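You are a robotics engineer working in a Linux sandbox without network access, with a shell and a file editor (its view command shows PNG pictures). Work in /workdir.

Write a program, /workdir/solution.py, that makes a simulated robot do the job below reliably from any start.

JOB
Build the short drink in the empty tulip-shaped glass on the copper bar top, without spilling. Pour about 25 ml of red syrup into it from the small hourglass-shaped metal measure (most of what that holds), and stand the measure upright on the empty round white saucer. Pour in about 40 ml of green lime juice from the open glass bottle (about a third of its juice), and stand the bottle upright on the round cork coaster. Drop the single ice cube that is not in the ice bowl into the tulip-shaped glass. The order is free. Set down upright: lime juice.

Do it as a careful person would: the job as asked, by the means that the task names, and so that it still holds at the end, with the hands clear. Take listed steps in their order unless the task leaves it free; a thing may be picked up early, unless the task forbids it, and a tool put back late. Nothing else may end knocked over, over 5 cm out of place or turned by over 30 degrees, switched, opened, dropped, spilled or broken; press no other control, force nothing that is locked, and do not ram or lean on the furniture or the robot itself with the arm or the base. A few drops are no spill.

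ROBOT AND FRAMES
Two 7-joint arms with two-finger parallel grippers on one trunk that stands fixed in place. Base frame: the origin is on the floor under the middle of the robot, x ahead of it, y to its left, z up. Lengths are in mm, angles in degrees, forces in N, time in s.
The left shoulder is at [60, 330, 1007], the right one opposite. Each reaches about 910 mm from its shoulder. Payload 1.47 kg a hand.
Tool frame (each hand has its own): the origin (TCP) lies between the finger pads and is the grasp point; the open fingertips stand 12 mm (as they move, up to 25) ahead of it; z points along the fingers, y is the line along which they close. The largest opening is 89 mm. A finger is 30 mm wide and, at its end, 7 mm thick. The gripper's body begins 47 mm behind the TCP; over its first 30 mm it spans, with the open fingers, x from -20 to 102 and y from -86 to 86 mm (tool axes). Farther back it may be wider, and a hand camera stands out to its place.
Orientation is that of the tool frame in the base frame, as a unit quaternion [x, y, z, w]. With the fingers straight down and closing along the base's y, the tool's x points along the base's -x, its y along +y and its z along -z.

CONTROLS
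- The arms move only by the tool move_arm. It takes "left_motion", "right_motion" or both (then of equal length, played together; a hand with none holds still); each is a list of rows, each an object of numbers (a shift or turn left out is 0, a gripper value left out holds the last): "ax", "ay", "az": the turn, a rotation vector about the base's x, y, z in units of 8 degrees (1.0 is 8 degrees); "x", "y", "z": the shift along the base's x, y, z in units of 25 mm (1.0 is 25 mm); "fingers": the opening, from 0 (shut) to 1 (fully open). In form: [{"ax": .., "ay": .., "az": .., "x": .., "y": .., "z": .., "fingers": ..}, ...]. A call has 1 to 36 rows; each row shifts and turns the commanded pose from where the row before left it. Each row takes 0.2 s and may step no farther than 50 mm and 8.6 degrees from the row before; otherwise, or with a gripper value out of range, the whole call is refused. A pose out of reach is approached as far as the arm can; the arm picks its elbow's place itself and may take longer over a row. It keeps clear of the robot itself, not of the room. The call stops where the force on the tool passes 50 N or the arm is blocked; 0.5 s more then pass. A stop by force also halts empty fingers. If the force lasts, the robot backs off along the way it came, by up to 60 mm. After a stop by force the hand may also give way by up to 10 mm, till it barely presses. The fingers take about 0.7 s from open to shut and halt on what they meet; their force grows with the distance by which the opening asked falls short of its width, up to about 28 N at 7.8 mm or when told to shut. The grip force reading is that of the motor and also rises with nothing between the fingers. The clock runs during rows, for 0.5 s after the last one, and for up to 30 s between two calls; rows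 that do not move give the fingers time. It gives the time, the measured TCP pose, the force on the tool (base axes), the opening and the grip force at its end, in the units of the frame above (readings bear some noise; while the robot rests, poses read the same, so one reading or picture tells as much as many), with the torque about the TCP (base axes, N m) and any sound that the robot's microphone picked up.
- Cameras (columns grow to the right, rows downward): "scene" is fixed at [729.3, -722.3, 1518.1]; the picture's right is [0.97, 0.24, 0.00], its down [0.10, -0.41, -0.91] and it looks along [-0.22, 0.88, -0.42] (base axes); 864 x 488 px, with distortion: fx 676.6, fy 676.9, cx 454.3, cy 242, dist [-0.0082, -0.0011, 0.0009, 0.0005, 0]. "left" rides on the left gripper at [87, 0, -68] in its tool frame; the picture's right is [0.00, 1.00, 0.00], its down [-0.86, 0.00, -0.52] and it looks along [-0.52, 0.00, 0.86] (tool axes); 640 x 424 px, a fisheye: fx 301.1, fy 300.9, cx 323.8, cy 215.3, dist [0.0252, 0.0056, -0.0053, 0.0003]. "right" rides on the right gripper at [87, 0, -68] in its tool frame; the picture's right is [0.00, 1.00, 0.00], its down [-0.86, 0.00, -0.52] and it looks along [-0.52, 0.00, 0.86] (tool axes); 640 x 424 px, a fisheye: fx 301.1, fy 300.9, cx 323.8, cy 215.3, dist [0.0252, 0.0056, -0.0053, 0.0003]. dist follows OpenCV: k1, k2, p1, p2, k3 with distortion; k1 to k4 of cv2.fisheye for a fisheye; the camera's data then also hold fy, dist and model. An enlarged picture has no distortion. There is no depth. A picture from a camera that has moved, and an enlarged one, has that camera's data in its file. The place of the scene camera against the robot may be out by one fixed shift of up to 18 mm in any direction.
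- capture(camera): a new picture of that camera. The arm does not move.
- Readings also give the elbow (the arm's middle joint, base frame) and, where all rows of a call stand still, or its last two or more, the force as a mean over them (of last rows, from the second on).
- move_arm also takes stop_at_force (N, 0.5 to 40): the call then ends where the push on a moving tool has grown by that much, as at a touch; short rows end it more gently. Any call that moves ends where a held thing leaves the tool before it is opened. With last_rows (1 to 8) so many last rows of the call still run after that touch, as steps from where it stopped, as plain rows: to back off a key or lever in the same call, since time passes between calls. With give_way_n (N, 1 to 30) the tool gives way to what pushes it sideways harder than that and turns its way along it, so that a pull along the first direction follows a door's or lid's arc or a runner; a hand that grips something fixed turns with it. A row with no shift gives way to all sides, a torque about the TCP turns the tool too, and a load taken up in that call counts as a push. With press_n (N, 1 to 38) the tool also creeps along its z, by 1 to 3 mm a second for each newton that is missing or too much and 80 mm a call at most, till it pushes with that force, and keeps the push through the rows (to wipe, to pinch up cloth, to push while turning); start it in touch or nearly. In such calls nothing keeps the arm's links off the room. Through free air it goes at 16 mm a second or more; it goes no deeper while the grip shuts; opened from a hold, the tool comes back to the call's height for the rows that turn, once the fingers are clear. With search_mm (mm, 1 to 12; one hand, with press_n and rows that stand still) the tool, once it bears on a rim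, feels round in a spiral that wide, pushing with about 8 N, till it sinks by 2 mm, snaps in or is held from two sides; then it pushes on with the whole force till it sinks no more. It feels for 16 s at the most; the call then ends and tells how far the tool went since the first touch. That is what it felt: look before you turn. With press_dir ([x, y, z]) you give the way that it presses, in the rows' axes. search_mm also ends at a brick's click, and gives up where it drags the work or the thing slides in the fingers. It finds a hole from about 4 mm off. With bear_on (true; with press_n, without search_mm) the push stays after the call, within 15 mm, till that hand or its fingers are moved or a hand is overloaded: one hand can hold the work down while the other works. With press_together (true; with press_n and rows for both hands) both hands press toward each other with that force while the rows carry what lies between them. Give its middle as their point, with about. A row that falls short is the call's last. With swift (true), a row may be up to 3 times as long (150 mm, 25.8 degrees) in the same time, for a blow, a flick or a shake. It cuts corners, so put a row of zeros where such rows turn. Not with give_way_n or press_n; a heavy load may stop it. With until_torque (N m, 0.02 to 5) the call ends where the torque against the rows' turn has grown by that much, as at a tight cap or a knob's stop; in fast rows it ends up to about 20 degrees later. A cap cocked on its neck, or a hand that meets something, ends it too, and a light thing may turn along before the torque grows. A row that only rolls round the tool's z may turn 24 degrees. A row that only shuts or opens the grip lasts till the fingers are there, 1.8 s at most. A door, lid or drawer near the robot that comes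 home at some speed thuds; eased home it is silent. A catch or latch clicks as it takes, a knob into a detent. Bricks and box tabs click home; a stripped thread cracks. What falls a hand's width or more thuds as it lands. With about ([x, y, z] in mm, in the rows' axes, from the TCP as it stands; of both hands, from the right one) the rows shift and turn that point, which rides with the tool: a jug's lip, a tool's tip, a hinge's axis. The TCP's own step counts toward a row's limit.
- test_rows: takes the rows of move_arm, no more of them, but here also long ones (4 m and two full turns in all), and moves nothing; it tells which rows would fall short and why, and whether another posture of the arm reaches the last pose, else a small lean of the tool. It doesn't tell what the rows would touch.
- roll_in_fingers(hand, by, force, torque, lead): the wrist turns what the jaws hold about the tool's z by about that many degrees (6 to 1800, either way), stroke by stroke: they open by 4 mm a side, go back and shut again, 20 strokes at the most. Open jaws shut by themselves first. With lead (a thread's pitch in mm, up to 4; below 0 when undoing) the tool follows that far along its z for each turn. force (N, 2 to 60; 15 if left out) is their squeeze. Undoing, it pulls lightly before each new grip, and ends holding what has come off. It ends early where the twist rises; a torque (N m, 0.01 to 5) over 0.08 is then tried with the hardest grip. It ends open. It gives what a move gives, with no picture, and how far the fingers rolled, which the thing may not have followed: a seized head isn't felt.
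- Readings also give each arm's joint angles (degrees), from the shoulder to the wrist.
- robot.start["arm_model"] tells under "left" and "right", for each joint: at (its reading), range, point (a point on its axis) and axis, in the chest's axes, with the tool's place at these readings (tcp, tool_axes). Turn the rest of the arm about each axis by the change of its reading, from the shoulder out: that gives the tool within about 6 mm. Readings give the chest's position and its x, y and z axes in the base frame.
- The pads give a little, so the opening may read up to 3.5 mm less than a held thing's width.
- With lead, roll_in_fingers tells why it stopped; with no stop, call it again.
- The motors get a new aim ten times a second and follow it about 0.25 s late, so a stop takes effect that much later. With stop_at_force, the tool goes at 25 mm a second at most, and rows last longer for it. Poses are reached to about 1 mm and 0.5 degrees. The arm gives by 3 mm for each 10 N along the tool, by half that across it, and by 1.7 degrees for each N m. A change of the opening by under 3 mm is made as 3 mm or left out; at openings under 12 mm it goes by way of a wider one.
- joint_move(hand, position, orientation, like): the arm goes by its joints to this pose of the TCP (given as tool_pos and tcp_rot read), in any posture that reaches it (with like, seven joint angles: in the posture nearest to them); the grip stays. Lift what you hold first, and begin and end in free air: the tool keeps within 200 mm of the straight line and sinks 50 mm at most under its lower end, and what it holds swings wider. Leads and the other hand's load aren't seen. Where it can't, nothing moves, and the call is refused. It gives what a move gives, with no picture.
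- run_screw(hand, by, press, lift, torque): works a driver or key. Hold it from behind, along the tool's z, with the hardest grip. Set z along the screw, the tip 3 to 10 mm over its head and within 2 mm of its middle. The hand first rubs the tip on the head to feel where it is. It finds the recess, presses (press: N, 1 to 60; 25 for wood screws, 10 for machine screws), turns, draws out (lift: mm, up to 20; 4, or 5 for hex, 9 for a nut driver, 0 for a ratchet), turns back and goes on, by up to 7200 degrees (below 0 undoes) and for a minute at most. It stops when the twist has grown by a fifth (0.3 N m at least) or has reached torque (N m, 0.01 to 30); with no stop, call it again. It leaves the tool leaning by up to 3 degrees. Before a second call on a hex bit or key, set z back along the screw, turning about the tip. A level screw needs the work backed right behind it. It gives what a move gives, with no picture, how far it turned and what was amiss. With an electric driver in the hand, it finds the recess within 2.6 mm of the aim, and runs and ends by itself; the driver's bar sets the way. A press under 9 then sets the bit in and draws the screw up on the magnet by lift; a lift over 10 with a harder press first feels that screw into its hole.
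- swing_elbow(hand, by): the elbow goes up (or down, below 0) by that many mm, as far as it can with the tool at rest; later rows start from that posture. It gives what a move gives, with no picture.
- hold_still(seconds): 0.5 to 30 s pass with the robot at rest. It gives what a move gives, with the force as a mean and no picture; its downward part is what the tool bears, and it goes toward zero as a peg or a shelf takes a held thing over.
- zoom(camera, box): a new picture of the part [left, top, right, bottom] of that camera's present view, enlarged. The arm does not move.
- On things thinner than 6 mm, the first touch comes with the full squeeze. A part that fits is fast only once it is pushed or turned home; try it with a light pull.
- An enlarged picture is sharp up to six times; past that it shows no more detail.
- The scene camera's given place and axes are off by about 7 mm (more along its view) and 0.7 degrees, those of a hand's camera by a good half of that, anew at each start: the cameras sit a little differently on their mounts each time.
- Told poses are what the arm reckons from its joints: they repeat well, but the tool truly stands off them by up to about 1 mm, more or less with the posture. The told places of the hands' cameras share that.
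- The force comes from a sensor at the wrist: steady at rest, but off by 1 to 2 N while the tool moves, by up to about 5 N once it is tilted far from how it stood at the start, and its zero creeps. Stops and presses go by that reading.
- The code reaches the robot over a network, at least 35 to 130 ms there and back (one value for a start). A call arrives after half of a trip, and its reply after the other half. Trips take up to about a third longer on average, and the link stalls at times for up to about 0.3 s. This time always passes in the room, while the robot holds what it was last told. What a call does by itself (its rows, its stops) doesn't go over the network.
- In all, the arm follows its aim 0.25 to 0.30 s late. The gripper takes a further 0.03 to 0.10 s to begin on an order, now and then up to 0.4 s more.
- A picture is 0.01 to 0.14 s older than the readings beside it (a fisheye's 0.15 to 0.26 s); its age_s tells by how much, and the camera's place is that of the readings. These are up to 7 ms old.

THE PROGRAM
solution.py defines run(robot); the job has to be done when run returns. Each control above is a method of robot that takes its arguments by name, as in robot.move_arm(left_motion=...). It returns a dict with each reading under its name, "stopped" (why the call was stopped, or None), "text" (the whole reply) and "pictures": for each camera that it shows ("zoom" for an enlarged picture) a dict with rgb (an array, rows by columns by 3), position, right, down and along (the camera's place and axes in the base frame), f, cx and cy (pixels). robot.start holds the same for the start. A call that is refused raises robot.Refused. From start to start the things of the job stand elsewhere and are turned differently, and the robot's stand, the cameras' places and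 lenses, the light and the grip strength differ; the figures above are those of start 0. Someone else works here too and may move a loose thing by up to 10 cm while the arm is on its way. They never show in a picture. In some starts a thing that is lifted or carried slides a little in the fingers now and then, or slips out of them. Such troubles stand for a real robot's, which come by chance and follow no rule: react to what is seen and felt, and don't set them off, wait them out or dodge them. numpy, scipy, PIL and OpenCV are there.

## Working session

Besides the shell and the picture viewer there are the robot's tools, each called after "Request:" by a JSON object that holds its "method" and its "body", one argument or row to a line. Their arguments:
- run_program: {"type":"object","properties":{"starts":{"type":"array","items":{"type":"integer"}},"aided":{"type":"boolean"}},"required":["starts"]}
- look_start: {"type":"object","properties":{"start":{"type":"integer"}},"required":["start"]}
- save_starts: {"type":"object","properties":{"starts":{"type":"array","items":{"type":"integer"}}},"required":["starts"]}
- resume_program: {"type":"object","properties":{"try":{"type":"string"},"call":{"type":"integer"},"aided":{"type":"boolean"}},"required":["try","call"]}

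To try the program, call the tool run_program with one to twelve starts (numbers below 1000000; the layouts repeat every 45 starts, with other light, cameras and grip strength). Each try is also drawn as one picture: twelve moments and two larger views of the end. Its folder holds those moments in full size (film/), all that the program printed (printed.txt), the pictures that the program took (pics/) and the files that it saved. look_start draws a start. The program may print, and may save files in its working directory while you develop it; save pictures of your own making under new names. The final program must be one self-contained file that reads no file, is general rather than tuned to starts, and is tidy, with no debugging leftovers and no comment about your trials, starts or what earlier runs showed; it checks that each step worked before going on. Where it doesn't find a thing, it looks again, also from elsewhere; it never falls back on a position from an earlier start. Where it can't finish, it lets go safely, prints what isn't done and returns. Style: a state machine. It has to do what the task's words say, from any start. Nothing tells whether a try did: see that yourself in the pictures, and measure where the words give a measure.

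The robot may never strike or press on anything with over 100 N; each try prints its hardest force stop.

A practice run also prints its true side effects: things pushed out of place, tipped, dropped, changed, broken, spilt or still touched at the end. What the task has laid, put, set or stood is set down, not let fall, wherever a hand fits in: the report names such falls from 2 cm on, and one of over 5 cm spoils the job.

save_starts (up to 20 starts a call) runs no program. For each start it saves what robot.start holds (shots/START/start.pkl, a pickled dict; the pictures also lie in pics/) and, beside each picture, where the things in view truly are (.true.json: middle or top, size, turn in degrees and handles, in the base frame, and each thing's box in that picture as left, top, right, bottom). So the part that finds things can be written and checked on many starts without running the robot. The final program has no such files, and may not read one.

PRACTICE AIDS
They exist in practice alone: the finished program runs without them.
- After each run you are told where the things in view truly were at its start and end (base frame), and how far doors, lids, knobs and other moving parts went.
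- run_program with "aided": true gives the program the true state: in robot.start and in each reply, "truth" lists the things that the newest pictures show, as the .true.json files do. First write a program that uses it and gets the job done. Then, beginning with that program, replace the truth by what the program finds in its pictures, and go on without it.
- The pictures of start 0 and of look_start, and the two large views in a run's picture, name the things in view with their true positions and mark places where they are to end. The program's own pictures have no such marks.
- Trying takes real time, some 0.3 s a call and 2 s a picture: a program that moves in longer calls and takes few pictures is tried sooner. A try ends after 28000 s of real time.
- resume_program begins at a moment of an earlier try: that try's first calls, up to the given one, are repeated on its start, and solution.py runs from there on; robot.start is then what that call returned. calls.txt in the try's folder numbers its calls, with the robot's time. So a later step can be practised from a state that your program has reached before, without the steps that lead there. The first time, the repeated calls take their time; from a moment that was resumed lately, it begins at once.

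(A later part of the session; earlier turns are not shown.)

View /workdir/view/a.png

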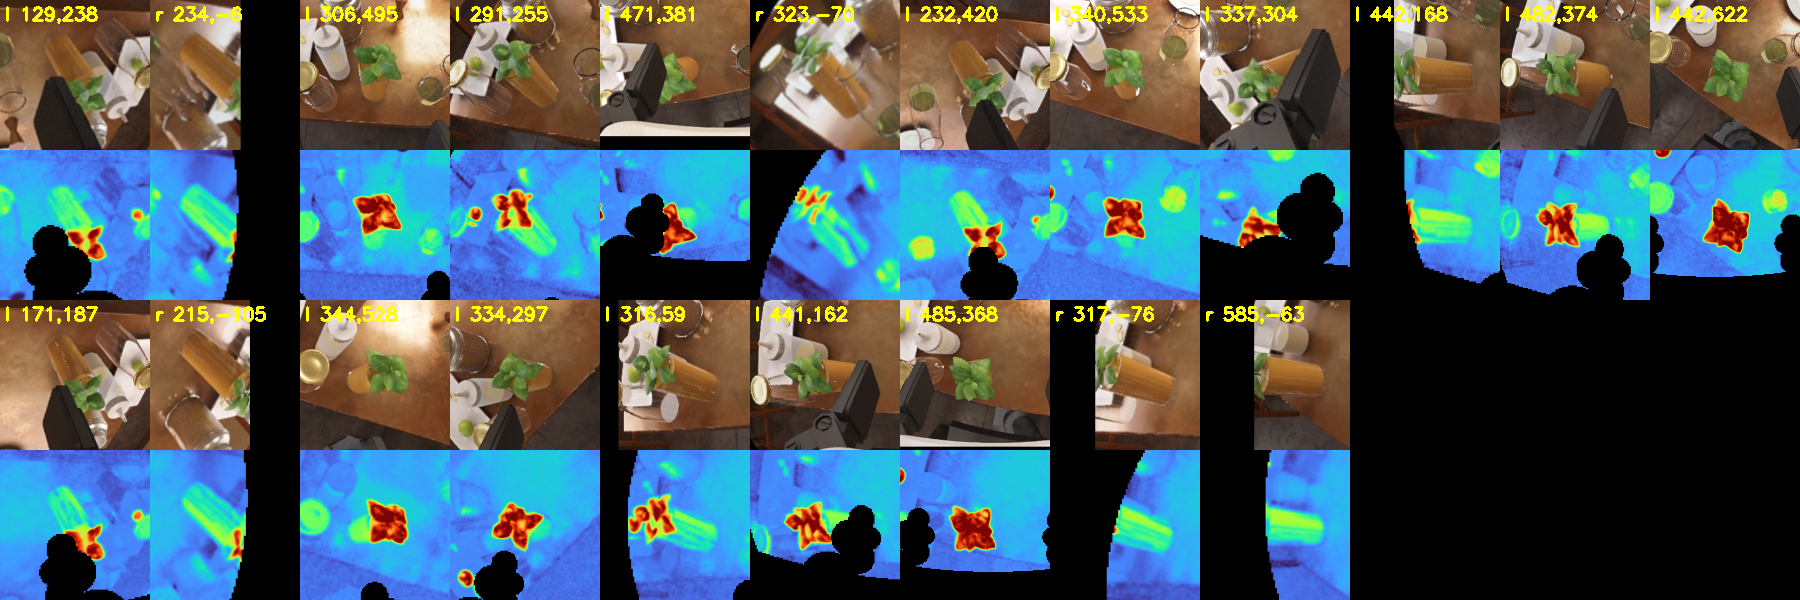

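```bash
cd /workdir && wc -l parts/*.py dev/*.py && cat parts/a_head.py parts/b_things.py
```

```text
    90 parts/a_head.py
   160 parts/b_things.py
   210 parts/c_arm.py
   357 parts/d_plan.py
   195 parts/e_rig.py
   245 parts/f_view.py
   147 parts/g_survey.py
    98 parts/h_scout.py
   372 parts/i_job.py
    37 dev/base.py
     8 dev/build.py
    34 dev/cam.py
    23 dev/carve.py
    29 dev/carve2.py
     8 dev/crop.py
    13 dev/draw.py
    46 dev/env.py
    38 dev/hull.py
    12 dev/ikfit.py
    38 dev/kin.py
    26 dev/lay.py
    15 dev/lay2.py
    13 dev/mont.py
    22 dev/nullfit.py
    20 dev/nullfit2.py
    23 dev/offplan.py
    21 dev/p.py
    10 dev/shots.py
    23 dev/static.py
    72 dev/x_common.py
    13 dev/x_e1.py
    22 dev/x_e2.py
    18 dev/x_e3.py
    11 dev/x_exp.py
    17 dev/x_from.py
   124 dev/x_job.py
    39 dev/x_null.py
   114 dev/x_pour.py
     6 dev/x_resume1.py
    29 dev/x_shoot.py
  2798 total
"""Builds a short drink: syrup from the measure, lime juice from the bottle, one ice cube.

The hand cameras survey the bar top, a sampling planner picks the arm, the grasp and the way
for each step, and the free hand watches the level in the glass while the other one pours.
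Lengths are in mm, volumes in ml, angles in degrees (joint angles in radians).
"""
import heapq
import itertools
from contextlib import suppress
from dataclasses import dataclass, replace
from enum import Enum, auto
from functools import cached_property

import cv2
import numpy as np
from scipy import ndimage, optimize
from scipy.spatial import cKDTree
from scipy.spatial.transform import Rotation

HANDS = ("left", "right")
OTHER = dict(zip(HANDS, HANDS[::-1]))
TABLE = 940.0                       # height of the bar top
TABLE_FRONT = 310.0                 # nothing of the bar lies nearer to the robot
TALLEST = 265.0                     # nothing on the bar top is taller
STAND_HEIGHT = 6.0                  # of the coaster, and of the well of the saucer
UP = np.array([0.0, 0.0, 1.0])
MAX_OPENING = 89.0


class Trouble(Exception):
    """A step did not work out."""


class NoWay(Trouble):
    """No free way was found for an arm."""


# ---------------------------------------------------------------- geometry

def unit(v):
    return v / np.linalg.norm(v, axis=-1, keepdims=True)


def heading(yaw, pitch=0.0):
    """Unit vectors with this compass direction that point `pitch` below the level."""
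    a, p = np.broadcast_arrays(np.radians(yaw), np.radians(pitch))
    return np.stack([np.cos(a) * np.cos(p), np.sin(a) * np.cos(p), -np.sin(p)], -1)


def bearing(v):
    return np.degrees(np.arctan2(v[..., 1], v[..., 0]))


def wrap(angle):
    return (angle + 180.0) % 360.0 - 180.0


def tool_axes(yaw, pitch):
    """Tool orientation: fingers along the heading, closing level, camera on top."""
    z, x = heading(yaw, pitch), heading(yaw, np.asarray(pitch) - 90.0)
    return np.stack([x, np.cross(z, x), z], -1)


def turn(rotvec):
    """Rotation matrices of rotation vectors given in degrees."""
    rotvec = np.asarray(rotvec, float)
    flat = Rotation.from_rotvec(rotvec.reshape(-1, 3), degrees=True).as_matrix()
    return flat.reshape(rotvec.shape + (3,))


def turn_between(start, end):
    """Rotation vectors (degrees, base axes) that take one orientation to the other."""
    m = end @ np.swapaxes(start, -1, -2)
    return Rotation.from_matrix(m.reshape(-1, 3, 3)).as_rotvec(degrees=True).reshape(m.shape[:-1])


def apply(matrix, v):
    return (matrix @ v[..., None])[..., 0]


def as_balls(centres, radii):
    """A list of balls (x, y, z, radius)."""
    return np.concatenate([centres, np.broadcast_to(radii, centres.shape[:-1])[..., None]], -1).reshape(-1, 4)


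def on_table(xy, height=0.0):
    xy = np.asarray(xy, float)
    return np.concatenate([xy, (np.zeros(xy.shape[:-1]) + TABLE + height)[..., None]], -1)


# ---------------------------------------------------------------- the things of the job

@dataclass(frozen=True)
class Shape:
    """A thing that is round about its upright axis; profiles are (height, radius) pairs."""
    outside: tuple
    inside: tuple = ()

    @property
    def height(self):
        return self.outside[-1][0]

    @property
    def radius(self):
        return max(r for _, r in self.outside)

    @property
    def rim(self):
        return self.outside[-1][1]

    def radius_at(self, z):
        return np.interp(z, *np.transpose(self.outside))

    def bore_at(self, z):
        return np.interp(z, *np.transpose(self.inside))

    def _slices(self):
        edges = np.linspace(self.inside[0][0], self.height, 401)
        z = (edges[1:] + edges[:-1]) / 2
        return edges, z, self.bore_at(z), edges[1] - edges[0]

    def volume_at(self, level):
        edges, _, r, dz = self._slices()
        return np.interp(level, edges, np.r_[0, np.cumsum(np.pi * r * r * dz)]) / 1000

    def level_of(self, volume):
        edges = self._slices()[0]
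        return np.interp(volume, self.volume_at(edges), edges)

    def holds(self, tilt):
        """What stays inside at this tilt."""
        _, z, r, dz = self._slices()
        slope = np.tan(np.radians(np.clip(tilt, 0.01, 89.99)))
        dry = np.clip((self.inside[-1][1] - (self.height - z) / slope) / r, -1, 1)
        return float(np.sum(r * r * (np.arccos(dry) - dry * np.sqrt(1 - dry * dry))) * dz / 1000)

    def tilt_for(self, volume):
        """The tilt at which this much stays inside."""
        tilts = np.arange(90.0, -0.1, -0.25)
        return float(np.interp(volume, [self.holds(t) for t in tilts], tilts))

    def skin(self, spacing, around):
        """Points on the outside, from the middle of the foot, with the axis as z."""
        z = np.linspace(0, self.height, int(np.ceil(self.height / spacing)) + 1)[:, None, None]
        rings = self.radius_at(z) * heading(np.arange(around) * 360.0 / around) + z * UP
        return np.r_[np.zeros((1, 3)), rings.reshape(-1, 3)]

    def ring(self, z):
        """Points round the outside at this height."""
        return self.radius_at(z) * heading(np.arange(0, 360, 45.0)) + z * UP

    def lines(self, eye):
        """Points and directions of the lines that it shows to an eye: its rim, its foot and its two sides."""
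        points, directions = [], []
        for z, radius in (self.outside[-1], self.outside[0]):
            angles = np.linspace(0, 360, int(2.5 * radius), endpoint=False)
            points.append(radius * heading(angles) + z * UP)
            directions.append(heading(angles + 90.0))
        z = np.arange(2.0, self.height - 1.0, 3.0)
        radius, slope = self.radius_at(z), self.radius_at(z + 0.5) - self.radius_at(z - 0.5)
        cosine = (radius + slope * (eye[2] - z)) / np.hypot(*eye[:2])
        z, radius, slope, cosine = (values[np.abs(cosine) < 0.9, None] for values in (z, radius, slope, cosine))
        for side in (-1, 1):
            out = heading(bearing(eye) + side * np.degrees(np.arccos(cosine[:, 0])))
            points.append(radius * out + z * UP)
            directions.append(slope * out + UP)
        return np.concatenate(points), np.concatenate(directions)

    @cached_property
    def _distances(self):
        out, z = np.meshgrid(np.arange(200.0), np.arange(300.0), indexing="ij")
        free = (z > self.height) | (out > self.radius_at(z))
        cavity = (z > self.inside[0][0]) & (out < self.bore_at(z) - 0.5) if self.inside else False
        return [ndimage.distance_transform_edt(mask).astype(np.float32) for mask in (free, free | cavity)]

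    def distance(self, foot, points, hollow=False):
        """How far points are from this thing, as a solid or as a vessel, with its foot at that place."""
        out = np.hypot(points[..., 0] - foot[0], points[..., 1] - foot[1])
        return self._distances[hollow][np.minimum(out + 0.5, 199).astype(np.int32),
                                       np.clip(points[..., 2] - foot[2] + 0.5, 0, 299).astype(np.int32)]


class Cube(Shape):
    """A cube, which counts as round where only the room that it takes matters."""

    def lines(self, eye):
        half, steps = self.height / 2, np.linspace(-0.8, 0.8, 12)[:, None]
        points, directions = [], []
        for a, b in itertools.combinations(np.r_[np.eye(3), -np.eye(3)], 2):
            if a @ b == 0 and max((eye - half * UP) @ a, (eye - half * UP) @ b) > half:
                points.append(half * (UP + a + b + steps * np.cross(a, b)))
                directions.append(np.tile(np.cross(a, b), (len(steps), 1)))
        return np.concatenate(points), np.concatenate(directions)


SHAPES = {
    "glass": Shape(((0, 23), (6, 24), (12, 30), (22, 34), (40, 31.5), (68, 25), (86, 27), (110, 35)),
                   ((8, 20), (13, 28), (22, 32), (40, 29.5), (68, 23), (86, 25), (110, 33.3))),
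    "measure": Shape(((0, 19.5), (31, 9), (34, 9), (88, 22)), ((35, 8.2), (88, 21.2))),
    "bottle": Shape(((0, 35.5), (79, 35.5), (148, 22.5), (155, 25), (169, 25)),
                    ((5, 33.3), (79, 33.3), (148, 20.3), (155, 22), (169, 22))),
    "cube": Cube(((0, 17), (25, 17))),
    "coaster": Shape(((0, 50), (6, 50))),
    "saucer": Shape(((0, 35), (20, 75)), ((6, 31), (20, 72))),
}


@dataclass(frozen=True)
class Grip:
    """A way to hold a thing. Pairs are ranges that the planner draws from."""
    lowest: tuple       # height on the thing of the lower edge of the pads
    pitch: tuple        # how far the fingers point below the level
    ahead: tuple        # how far the thing's axis lies ahead of the TCP
    opening: tuple      # of the fingers on their way in
    width: float        # of the thing between the pads
    cost: float         # of choosing it
    suits: bool = True  # whether the thing's task can be done in this hold, or it can only be moved


@dataclass(frozen=True)
class Pour:
    """What is poured from a vessel, and how."""
    amount: float
    most_tilt: float
    sides: dict         # ways that it may be tipped, from the heading of the fingers, with their costs
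    lip_path: tuple     # (tilt, how far the lip is then short of the middle of the glass) pairs


@dataclass(frozen=True)
class Task:
    """Where a thing is to go, and how it can be held."""
    stand: str
    stand_heights: tuple    # range for the height of its foot, over that of the stand, when it is let go
    stand_slack: float      # how far from the middle of the stand it may be put
    grips: tuple
    sag: float              # room kept under it, in case it sinks in the fingers


POURS = {
    "measure": Pour(25.0, 62.0, {0.0: 0.0, -20.0: 0.7, 20.0: 0.7}, ((0, 0), (25, -3), (40, 0), (62, 8))),
    "bottle": Pour(40.0, 94.0, {-90.0: 0.0, 90.0: 0.0}, ((0, 10), (90, 10))),
}
TASKS = {
    "cube": Task("glass", (88.0, 112.0), 0.0, (Grip((8, 8), (45, 90), (10, 14), (46, 64), 26.0, 0.0),), 0.0),
    "measure": Task("saucer", (6.0, 6.0), 4.0, (Grip((18.5, 18.5), (22, 40), (5, 12), (40, 66), 27.0, 0.0),
                                                Grip((64, 66), (8, 70), (7, 13), (58, 72), 43.0, 9.0),
                                                Grip((66, 66), (60, 90), (6, 12), (58, 72), 43.0, 10.0, False)), 0.0),
    "bottle": Task("coaster", (6.0, 6.0), 8.0, (Grip((38, 48), (9, 25), (4, 9), (89, 89), 71.0, 0.0),
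                                                Grip((132, 132), (0, 90), (4, 11), (66, 80), 50.0, 1.0, False)), 30.0),
}
```

```bash
cd /workdir && cat parts/i_job.py
```

```text
# ---------------------------------------------------------------- one hold of a thing

class Hold:
    """Carries out one move: takes the thing up, carries it, tips it and lets it go, with the other hand watching."""

    def __init__(self, rig, scout, room, move):
        self.rig, self.scout, self.room = rig, scout, room
        self.name, self.pours, self.spot, self.hand, self.plan = move.name, move.pours, move.spot, move.hand, move.plan
        self.hint, self.watcher, self.origin = move.plan, OTHER[move.hand], room.things[move.name]
        self.width = None       # between the fingers, while the thing is off its support
        self.retreat = None     # the opening and the place that get the hand clear, while it is round a standing thing
        self.trail = []         # the places of its foot, and the headings of the hand, that it has been carried through
        self.corrections = 0

    def planner(self, effort=0.3):
        room = replace(self.room, other=self.rig.outline(self.watcher))
        return Planner(self.rig.arms[self.hand], room, effort, self.hint)

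    def present(self):
        """The plan, to be continued from where the arm is now."""
        place, rot = self.rig.pose(self.hand)
        return Batch(self.plan, q=self.rig.joints(self.hand)[None], cost=np.zeros(1),
                     at=place + self.plan["foot"] @ rot.T, yaw=bearing(rot[None, :, 1]) + 90.0)

    def replan(self, pours, spot):
        """Plans the rest of the move anew; tells whether there is a way."""
        for effort in (0.3, 1.5):
            planner, plans = self.planner(effort), self.present()
            plans = planner.set_downs(planner.pours(plans, self.name) if pours else plans, self.name, spot)
            if len(plans):
                self.plan = self.hint = plans.best()
                return True
        return False

    def reach(self):
        """Takes the open hand near the thing and makes sure that it is there."""
        plan, opening = self.plan, self.plan["opening"][0]
        self.rig.fingers(self.hand, opening, opening)
        self.rig.travel(self.hand, plan["ready_q"][0], self.planner().room)
        foot, yaw = confirm(self.scout.capture(self.hand), self.name, self.origin, self.room.cube_yaw, 6.0)
        self.origin = self.room.things[self.name] = (self.origin + foot) / 2
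        plan["grasp_yaw"] = plan["grasp_yaw"] + yaw - self.room.cube_yaw
        self.plan = self.planner().approaches(plan, self.name, self.rig.joints(self.hand))
        if not len(self.plan):
            raise NoWay(f"no free way in to the {self.name}")

    def grasp(self):
        place, rot = upright_pose(self.plan, self.origin, self.plan["grasp_yaw"])
        ready, opening, width = place + self.plan["way_in"], self.plan["opening"][0], self.plan["width"][0]
        self.retreat = opening, ready
        self.rig.glide(self.hand, ready, rot, CAREFUL)
        self.rig.glide(self.hand, place, rot, CAREFUL)
        self.rig.fingers(self.hand, *np.arange(min(width + 9.0, opening), width - 9.0, -3.2), 0.0, 0.0)
        if abs(self.rig.opening(self.hand) - width) > 5.0:
            raise Trouble(f"the fingers did not close on the {self.name}")
        self.width, self.retreat = self.rig.opening(self.hand), None
        self.trail.append((self.origin + HOVER * UP, self.plan["grasp_yaw"]))
        self.glide(place + HOVER * UP, rot, self.pace())

    def pace(self):
        return BRIMFUL if self.name == "measure" else STEADY

    def glide(self, places, rots, pace):
        self.rig.glide(self.hand, places, rots, pace)
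        if abs(self.rig.opening(self.hand) - self.width) > 5.0:
            raise Trouble(f"the {self.name} slipped in the fingers")

    def carry(self, step):
        """Carries the thing along a planned way, coming to rest at each corner."""
        places, rots = (np.concatenate(part) for part in zip(*carry_keys(self.plan, step)))
        for leg in (slice(1, 2), slice(2, 4), slice(4, 5)):
            self.glide(places[leg], rots[leg], self.pace())
            self.trail += zip(self.plan[step + "_feet"][0, leg], self.plan[step + "_yaws"].T[leg])

    def watch(self, name, heights, places=(), rots=()):
        """Has the other hand look at a thing at these heights, past this arm as it is now and at these poses to come.

        Gives the thing's foot as that hand's camera has it.
        """
        arm, foot, postures = self.rig.arms[self.hand], self.room.things[name], self.rig.joints(self.hand)[None]
        if len(places):
            postures = np.r_[postures, arm.follow(postures, places[None], rots[None])[0][0, len(places) // 3 - 1::len(places) // 3]]
        centres, radii, tcp, tool = arm.body(postures, self.rig.opening(self.hand))
        load = tcp[:, None] + held_points(self.plan, self.name)[0] @ np.swapaxes(tool, 1, 2)
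        balls = np.r_[as_balls(centres, radii), as_balls(load, 8.0)]
        outlines = np.concatenate([arm.outline(postures), as_balls(load.mean(1), 100.0)[:, None]], 1)
        targets = foot + np.concatenate([SHAPES[name].ring(height) for height in heights])
        self.scout.watch(self.watcher, targets, self.room.without(name, self.name), balls, outlines)
        return confirm(self.close_up(name), name, foot, slack=10.0)[0]

    def close_up(self, name):
        shape = SHAPES[name]
        return self.scout.close_up(self.watcher, self.room.things[name] + shape.height / 2 * UP, 40.0 + shape.radius)

    def rest_watcher(self):
        load = np.r_[self.rig.pose(self.hand)[0] + 30.0 * UP, 110.0]
        self.scout.rest(self.watcher, replace(self.scout.sky, other=np.r_[self.rig.outline(self.hand), [load]]))

    def correct(self, bias):
        """Takes a slide in the fingers into the plan, if the watching camera shows one; tells whether it did."""
        (place, rot), foot = self.rig.pose(self.hand), self.plan["foot"][0]
        view = self.scout.close_up(self.watcher, place + rot @ foot + SHAPES[self.name].height / 2 * UP, 130.0)
        seen, swing, match = fit_held(view, self.name, place + bias, rot, foot)
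        if match < 0.25 or self.corrections > 1 or (abs(swing) < 5.0 and np.linalg.norm(seen - foot) < 9.0):
            return False
        self.plan.update(foot=seen[None], pitch=self.plan["pitch"] + swing)
        self.corrections += 1
        return True

    def tipped(self, tilts):
        places, rots = pour_poses(self.plan, self.name, self.room.things["glass"], tilts)
        return places[0], rots[0]

    def tip(self, start, end, pace):
        self.glide(*self.tipped(np.linspace(start, end, 13)[1:]), pace)

    def set_down(self):
        """Lowers the thing till it bears, and lets go."""
        place, rot = upright_pose(self.plan, self.plan["stand_at"], self.plan["stand_yaw"])
        self.rig.lower(self.hand, place[0], rot[0])
        self.let_go()

    def let_go(self):
        self.room.things[self.name] = self.plan["stand_at"][0]
        self.width, self.retreat = None, (self.plan["release"][0], self.rig.pose(self.hand)[0] + self.plan["way_out"])
        self.back_off()

    def back_off(self):
        (opening, place), width = self.retreat, self.rig.opening(self.hand)
        self.rig.fingers(self.hand, *np.minimum([width + 3.0, width + 7.0, opening, opening], opening))
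        self.retreat = None
        self.rig.glide(self.hand, place, self.rig.pose(self.hand)[1][None], CAREFUL)

    def put_back(self):
        """Takes the thing back the way that it came, higher if the fingers tell that it has sunk, and stands it down."""
        shape, width = SHAPES[self.name], self.rig.opening(self.hand)
        held_at = -self.plan["foot"][0] @ tool_axes(0.0, self.plan["pitch"][0])[2]
        heights = np.arange(held_at, shape.height)
        sunk = heights[np.argmin(np.abs(2 * shape.radius_at(heights) - width))] - held_at if abs(width - self.width) > 3.0 else 0.0
        self.width = width
        self.rig.shift(self.hand, sunk * UP, self.pace())
        while self.trail:
            foot, yaw = self.trail[-1]
            self.glide(*upright_pose(self.plan, foot + sunk * UP, yaw), self.pace())
            self.trail.pop()
        self.plan.update(stand_at=self.origin[None], stand_yaw=self.plan["grasp_yaw"], release=self.plan["opening"],
                         way_out=self.plan["way_in"])
        self.set_down()

    def abandon(self):
        """Ends the move after a setback, with the hand empty and clear."""
        if self.width is not None:
            self.rig.wait(1.0)
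            if self.rig.opening(self.hand) > 12.0:
                self.rest_watcher()
                self.put_back()
            else:
                place = self.rig.pose(self.hand)[0]
                self.room.things[self.name] = on_table(self.present()["at"][0, :2])
                self.width, self.retreat = None, (self.plan["opening"][0], place + self.plan["way_in"])
        if self.retreat is not None:
            self.back_off()


# ---------------------------------------------------------------- the job

class State(Enum):
    SURVEY = auto()
    PLAN = auto()
    TAKE = auto()
    BRING = auto()
    POUR = auto()
    DELIVER = auto()
    STAND = auto()
    DROP = auto()
    RECOVER = auto()
    GIVE_UP = auto()
    DONE = auto()


class Job:
    """The state machine: each state is the method of that name, which gives the next state or raises Trouble."""

    MOST_SETBACKS = 7

    def __init__(self, robot):
        self.rig = Rig(robot)
        self.scout = Scout(self.rig)
        self.room, self.moves, self.hold = None, [], None
        self.to_pour = {name: pour.amount for name, pour in POURS.items()}
        self.to_stand = set(TASKS)
        self.level = 0.0        # of the drink, as it was last seen

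    def run(self):
        state, setbacks = State.SURVEY, 0
        while state is not State.DONE:
            try:
                state = getattr(self, state.name.lower())()
            except Trouble as trouble:
                print(f"Setback in state {state.name}: {trouble}.")
                setbacks += 4 if state in (State.SURVEY, State.PLAN) else 1
                state = State.RECOVER if setbacks < self.MOST_SETBACKS else State.GIVE_UP

    def survey(self):
        """Finds the things and the clutter, from other places again while something is missing."""
        last, found = self.room.things if self.room else {}, {}
        for scatter in (1.0, 2.0, 2.0):
            sweep = Sweep(self.scout.survey(scatter))
            for name in (name for name in LOOKS if not found.get(name)):
                let_go_in_glass = name == "cube" and name in last and np.hypot(*(last[name] - last["glass"])[:2]) < 40.0
                if let_go_in_glass and found["glass"] and sweep.cube_in(found["glass"][0], self.level):
                    self.to_stand.discard(name)
                if name != "cube" or name in self.to_stand:
                    stands = [found[stand][0] for stand in ("coaster", "saucer") if name in POURS and found[stand]]
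                    found[name] = sweep.find(name, stands, last.get(name))
                else:
                    found.pop(name, None)
            if all(found.values()):
                break
        else:
            raise Trouble("not found: " + ", ".join(name for name in found if not found[name]))
        things = {name: foot for name, (foot, _) in found.items()}
        self.room = Room(Room.field_of(sweep.clutter(things)), things, found.get("cube", (None, 0.0))[1])
        for name in POURS:
            stands = name not in self.to_pour and np.hypot(*(things[name] - things[TASKS[name].stand])[:2]) < 15.0
            self.to_stand = self.to_stand - {name} if stands else self.to_stand | {name}
        return State.PLAN if self.to_stand else State.DONE

    def plan(self):
        resting = {hand: self.rig.outline(hand) for hand in HANDS}
        for effort in (1.0, 2.5):
            self.moves = plan_moves(self.rig.arms, self.room, resting, self.to_pour, self.to_stand, effort)
            if self.moves:
                return State.TAKE
        raise NoWay("no way was found to do the job")

    def take(self):
        self.hold = Hold(self.rig, self.scout, self.room, self.moves.pop(0))
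        self.hold.reach()
        self.hold.grasp()
        return State.BRING if self.hold.pours else State.DELIVER

    def bring(self):
        """Brings the vessel to the glass, in a posture from which it can be tipped."""
        hold = self.hold
        for _ in range(3):
            if not hold.replan(True, hold.spot):
                break
            hold.carry("pour")
            if len(hold.planner().tips(hold.present(), hold.name)):
                return State.POUR
        raise NoWay(f"no way to pour from the {hold.name}")

    def pour(self):
        """Pours while the other hand's camera gauges the drink."""
        hold, pour = self.hold, POURS[self.hold.name]
        glass = hold.watch("glass", (20.0, 38.0), *hold.tipped(np.linspace(0, pour.most_tilt, 13)[1:]))
        if hold.correct(glass - self.room.things["glass"]):
            hold.rest_watcher()
            return State.BRING
        (self.pour_syrup if hold.name == "measure" else self.pour_juice)(glass)
        if self.to_pour[hold.name] > 0.2 * pour.amount:
            raise Trouble(f"the {hold.name} gave about {self.to_pour[hold.name]:.0f} ml too little")
        del self.to_pour[hold.name]
        hold.rest_watcher()
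        return State.DELIVER

    def gauged(self, gauge):
        """Takes what has been poured since the last look off what is due."""
        self.to_pour[self.hold.name] -= gauge.rise(self.hold.close_up("glass"))
        self.level = gauge.level

    def pour_syrup(self, glass):
        """Tips the measure at a stroke, as syrup would creep down its side."""
        hold, shape, pour = self.hold, SHAPES["measure"], POURS["measure"]
        gauge = Gauge(hold.close_up("glass"), glass, self.level)
        keeps = shape.holds(0.0) - (pour.amount - self.to_pour["measure"])
        for _ in range(3):
            if self.to_pour["measure"] < 4.0:
                break
            keeps -= self.to_pour["measure"]
            tilt = min(shape.tilt_for(keeps) + 1.0, pour.most_tilt)
            try:
                self.rig.play(hold.hand, *hold.tipped(tilt * np.array([0.13, 0.42, 0.74, 1.0])), swift=True)
                self.rig.wait(1.5)
            finally:
                hold.tip(tilt, 0.0, BRISK)
            self.rig.wait(1.0)
            self.gauged(gauge)
            if self.level == 0:
                raise Trouble("the syrup does not show in the glass")

    def pour_juice(self, glass):
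        """Tips the bottle in short pours, each a little farther, and gauges the drink at rest between them."""
        hold, most, pause, tilt = self.hold, POURS["bottle"].most_tilt, 79.0, 83.0
        try:
            hold.tip(0.0, pause, STEADY)
            gauge = Gauge(hold.close_up("glass"), glass, self.level)
            while self.to_pour["bottle"] > 3.5 and tilt < most:
                tilt = min(tilt + np.clip(self.to_pour["bottle"] / 15.0, 0.5, 1.4), most)
                try:
                    hold.tip(pause, tilt, GENTLE)
                    self.rig.wait(2.5)
                finally:
                    hold.tip(tilt, pause, CAREFUL)
                self.gauged(gauge)
        finally:
            hold.tip(pause, 0.0, BRISK)

    def deliver(self):
        """Carries the thing to over its stand, or a spot."""
        if not self.hold.replan(False, self.hold.spot):
            raise NoWay(f"no way on with the {self.hold.name}")
        self.hold.carry("stand")
        return State.DROP if self.hold.name == "cube" and self.hold.spot is None else State.STAND

    def stand(self):
        hold, stand = self.hold, TASKS[self.hold.name].stand
        if hold.spot is None:
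            hold.watch(stand, (SHAPES[stand].height,))
            hold.rest_watcher()
        hold.set_down()
        foot, yaw = confirm(self.scout.capture(hold.hand), hold.name, self.room.things[hold.name], hold.plan["stand_yaw"][0], 14.0)
        if hold.name == "cube":
            self.room = replace(self.room, cube_yaw=yaw)
        return self.finish()

    def drop(self):
        hold = self.hold
        place, rot = upright_pose(hold.plan, hold.plan["stand_at"], hold.plan["stand_yaw"])
        glass = hold.watch("glass", (38.0,), *(path[0] for path in pose_path([(place, rot), (place + hold.plan["way_out"], rot)], [3])))
        before = drink_top(hold.close_up("glass"), glass, self.level)
        hold.glide(place, rot, CAREFUL)
        hold.let_go()
        self.rig.wait(1.0)
        change = np.abs(drink_top(hold.close_up("glass"), glass, self.level) - before).max(1)
        if np.mean(change > 0.2) < CUBE_SHARE:
            raise Trouble("the cube does not show in the glass")
        del self.room.things["cube"]
        hold.rest_watcher()
        return self.finish()

    def finish(self):
        """Ends a move that has worked."""
        if self.hold.spot is None:
            self.to_stand.remove(self.hold.name)
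        self.hold = None
        self.rest()
        return State.TAKE if self.moves else State.DONE

    def rest(self):
        for hand in HANDS:
            self.scout.rest(hand, replace(self.room or self.scout.sky, other=self.rig.outline(OTHER[hand])))

    def recover(self):
        if self.hold:
            self.hold.abandon()
            self.hold = None
        self.rest()
        return State.SURVEY

    def give_up(self):
        with suppress(Trouble):
            self.recover()
        left = [f"pouring from the {name}" for name in self.to_pour]
        left += [f"getting the {name} to the {TASKS[name].stand}" for name in TASKS if name in self.to_stand]
        print("Not done: " + (", ".join(left) or "checking the result") + ".")
        return State.DONE


def run(robot):
    Job(robot).run()
```

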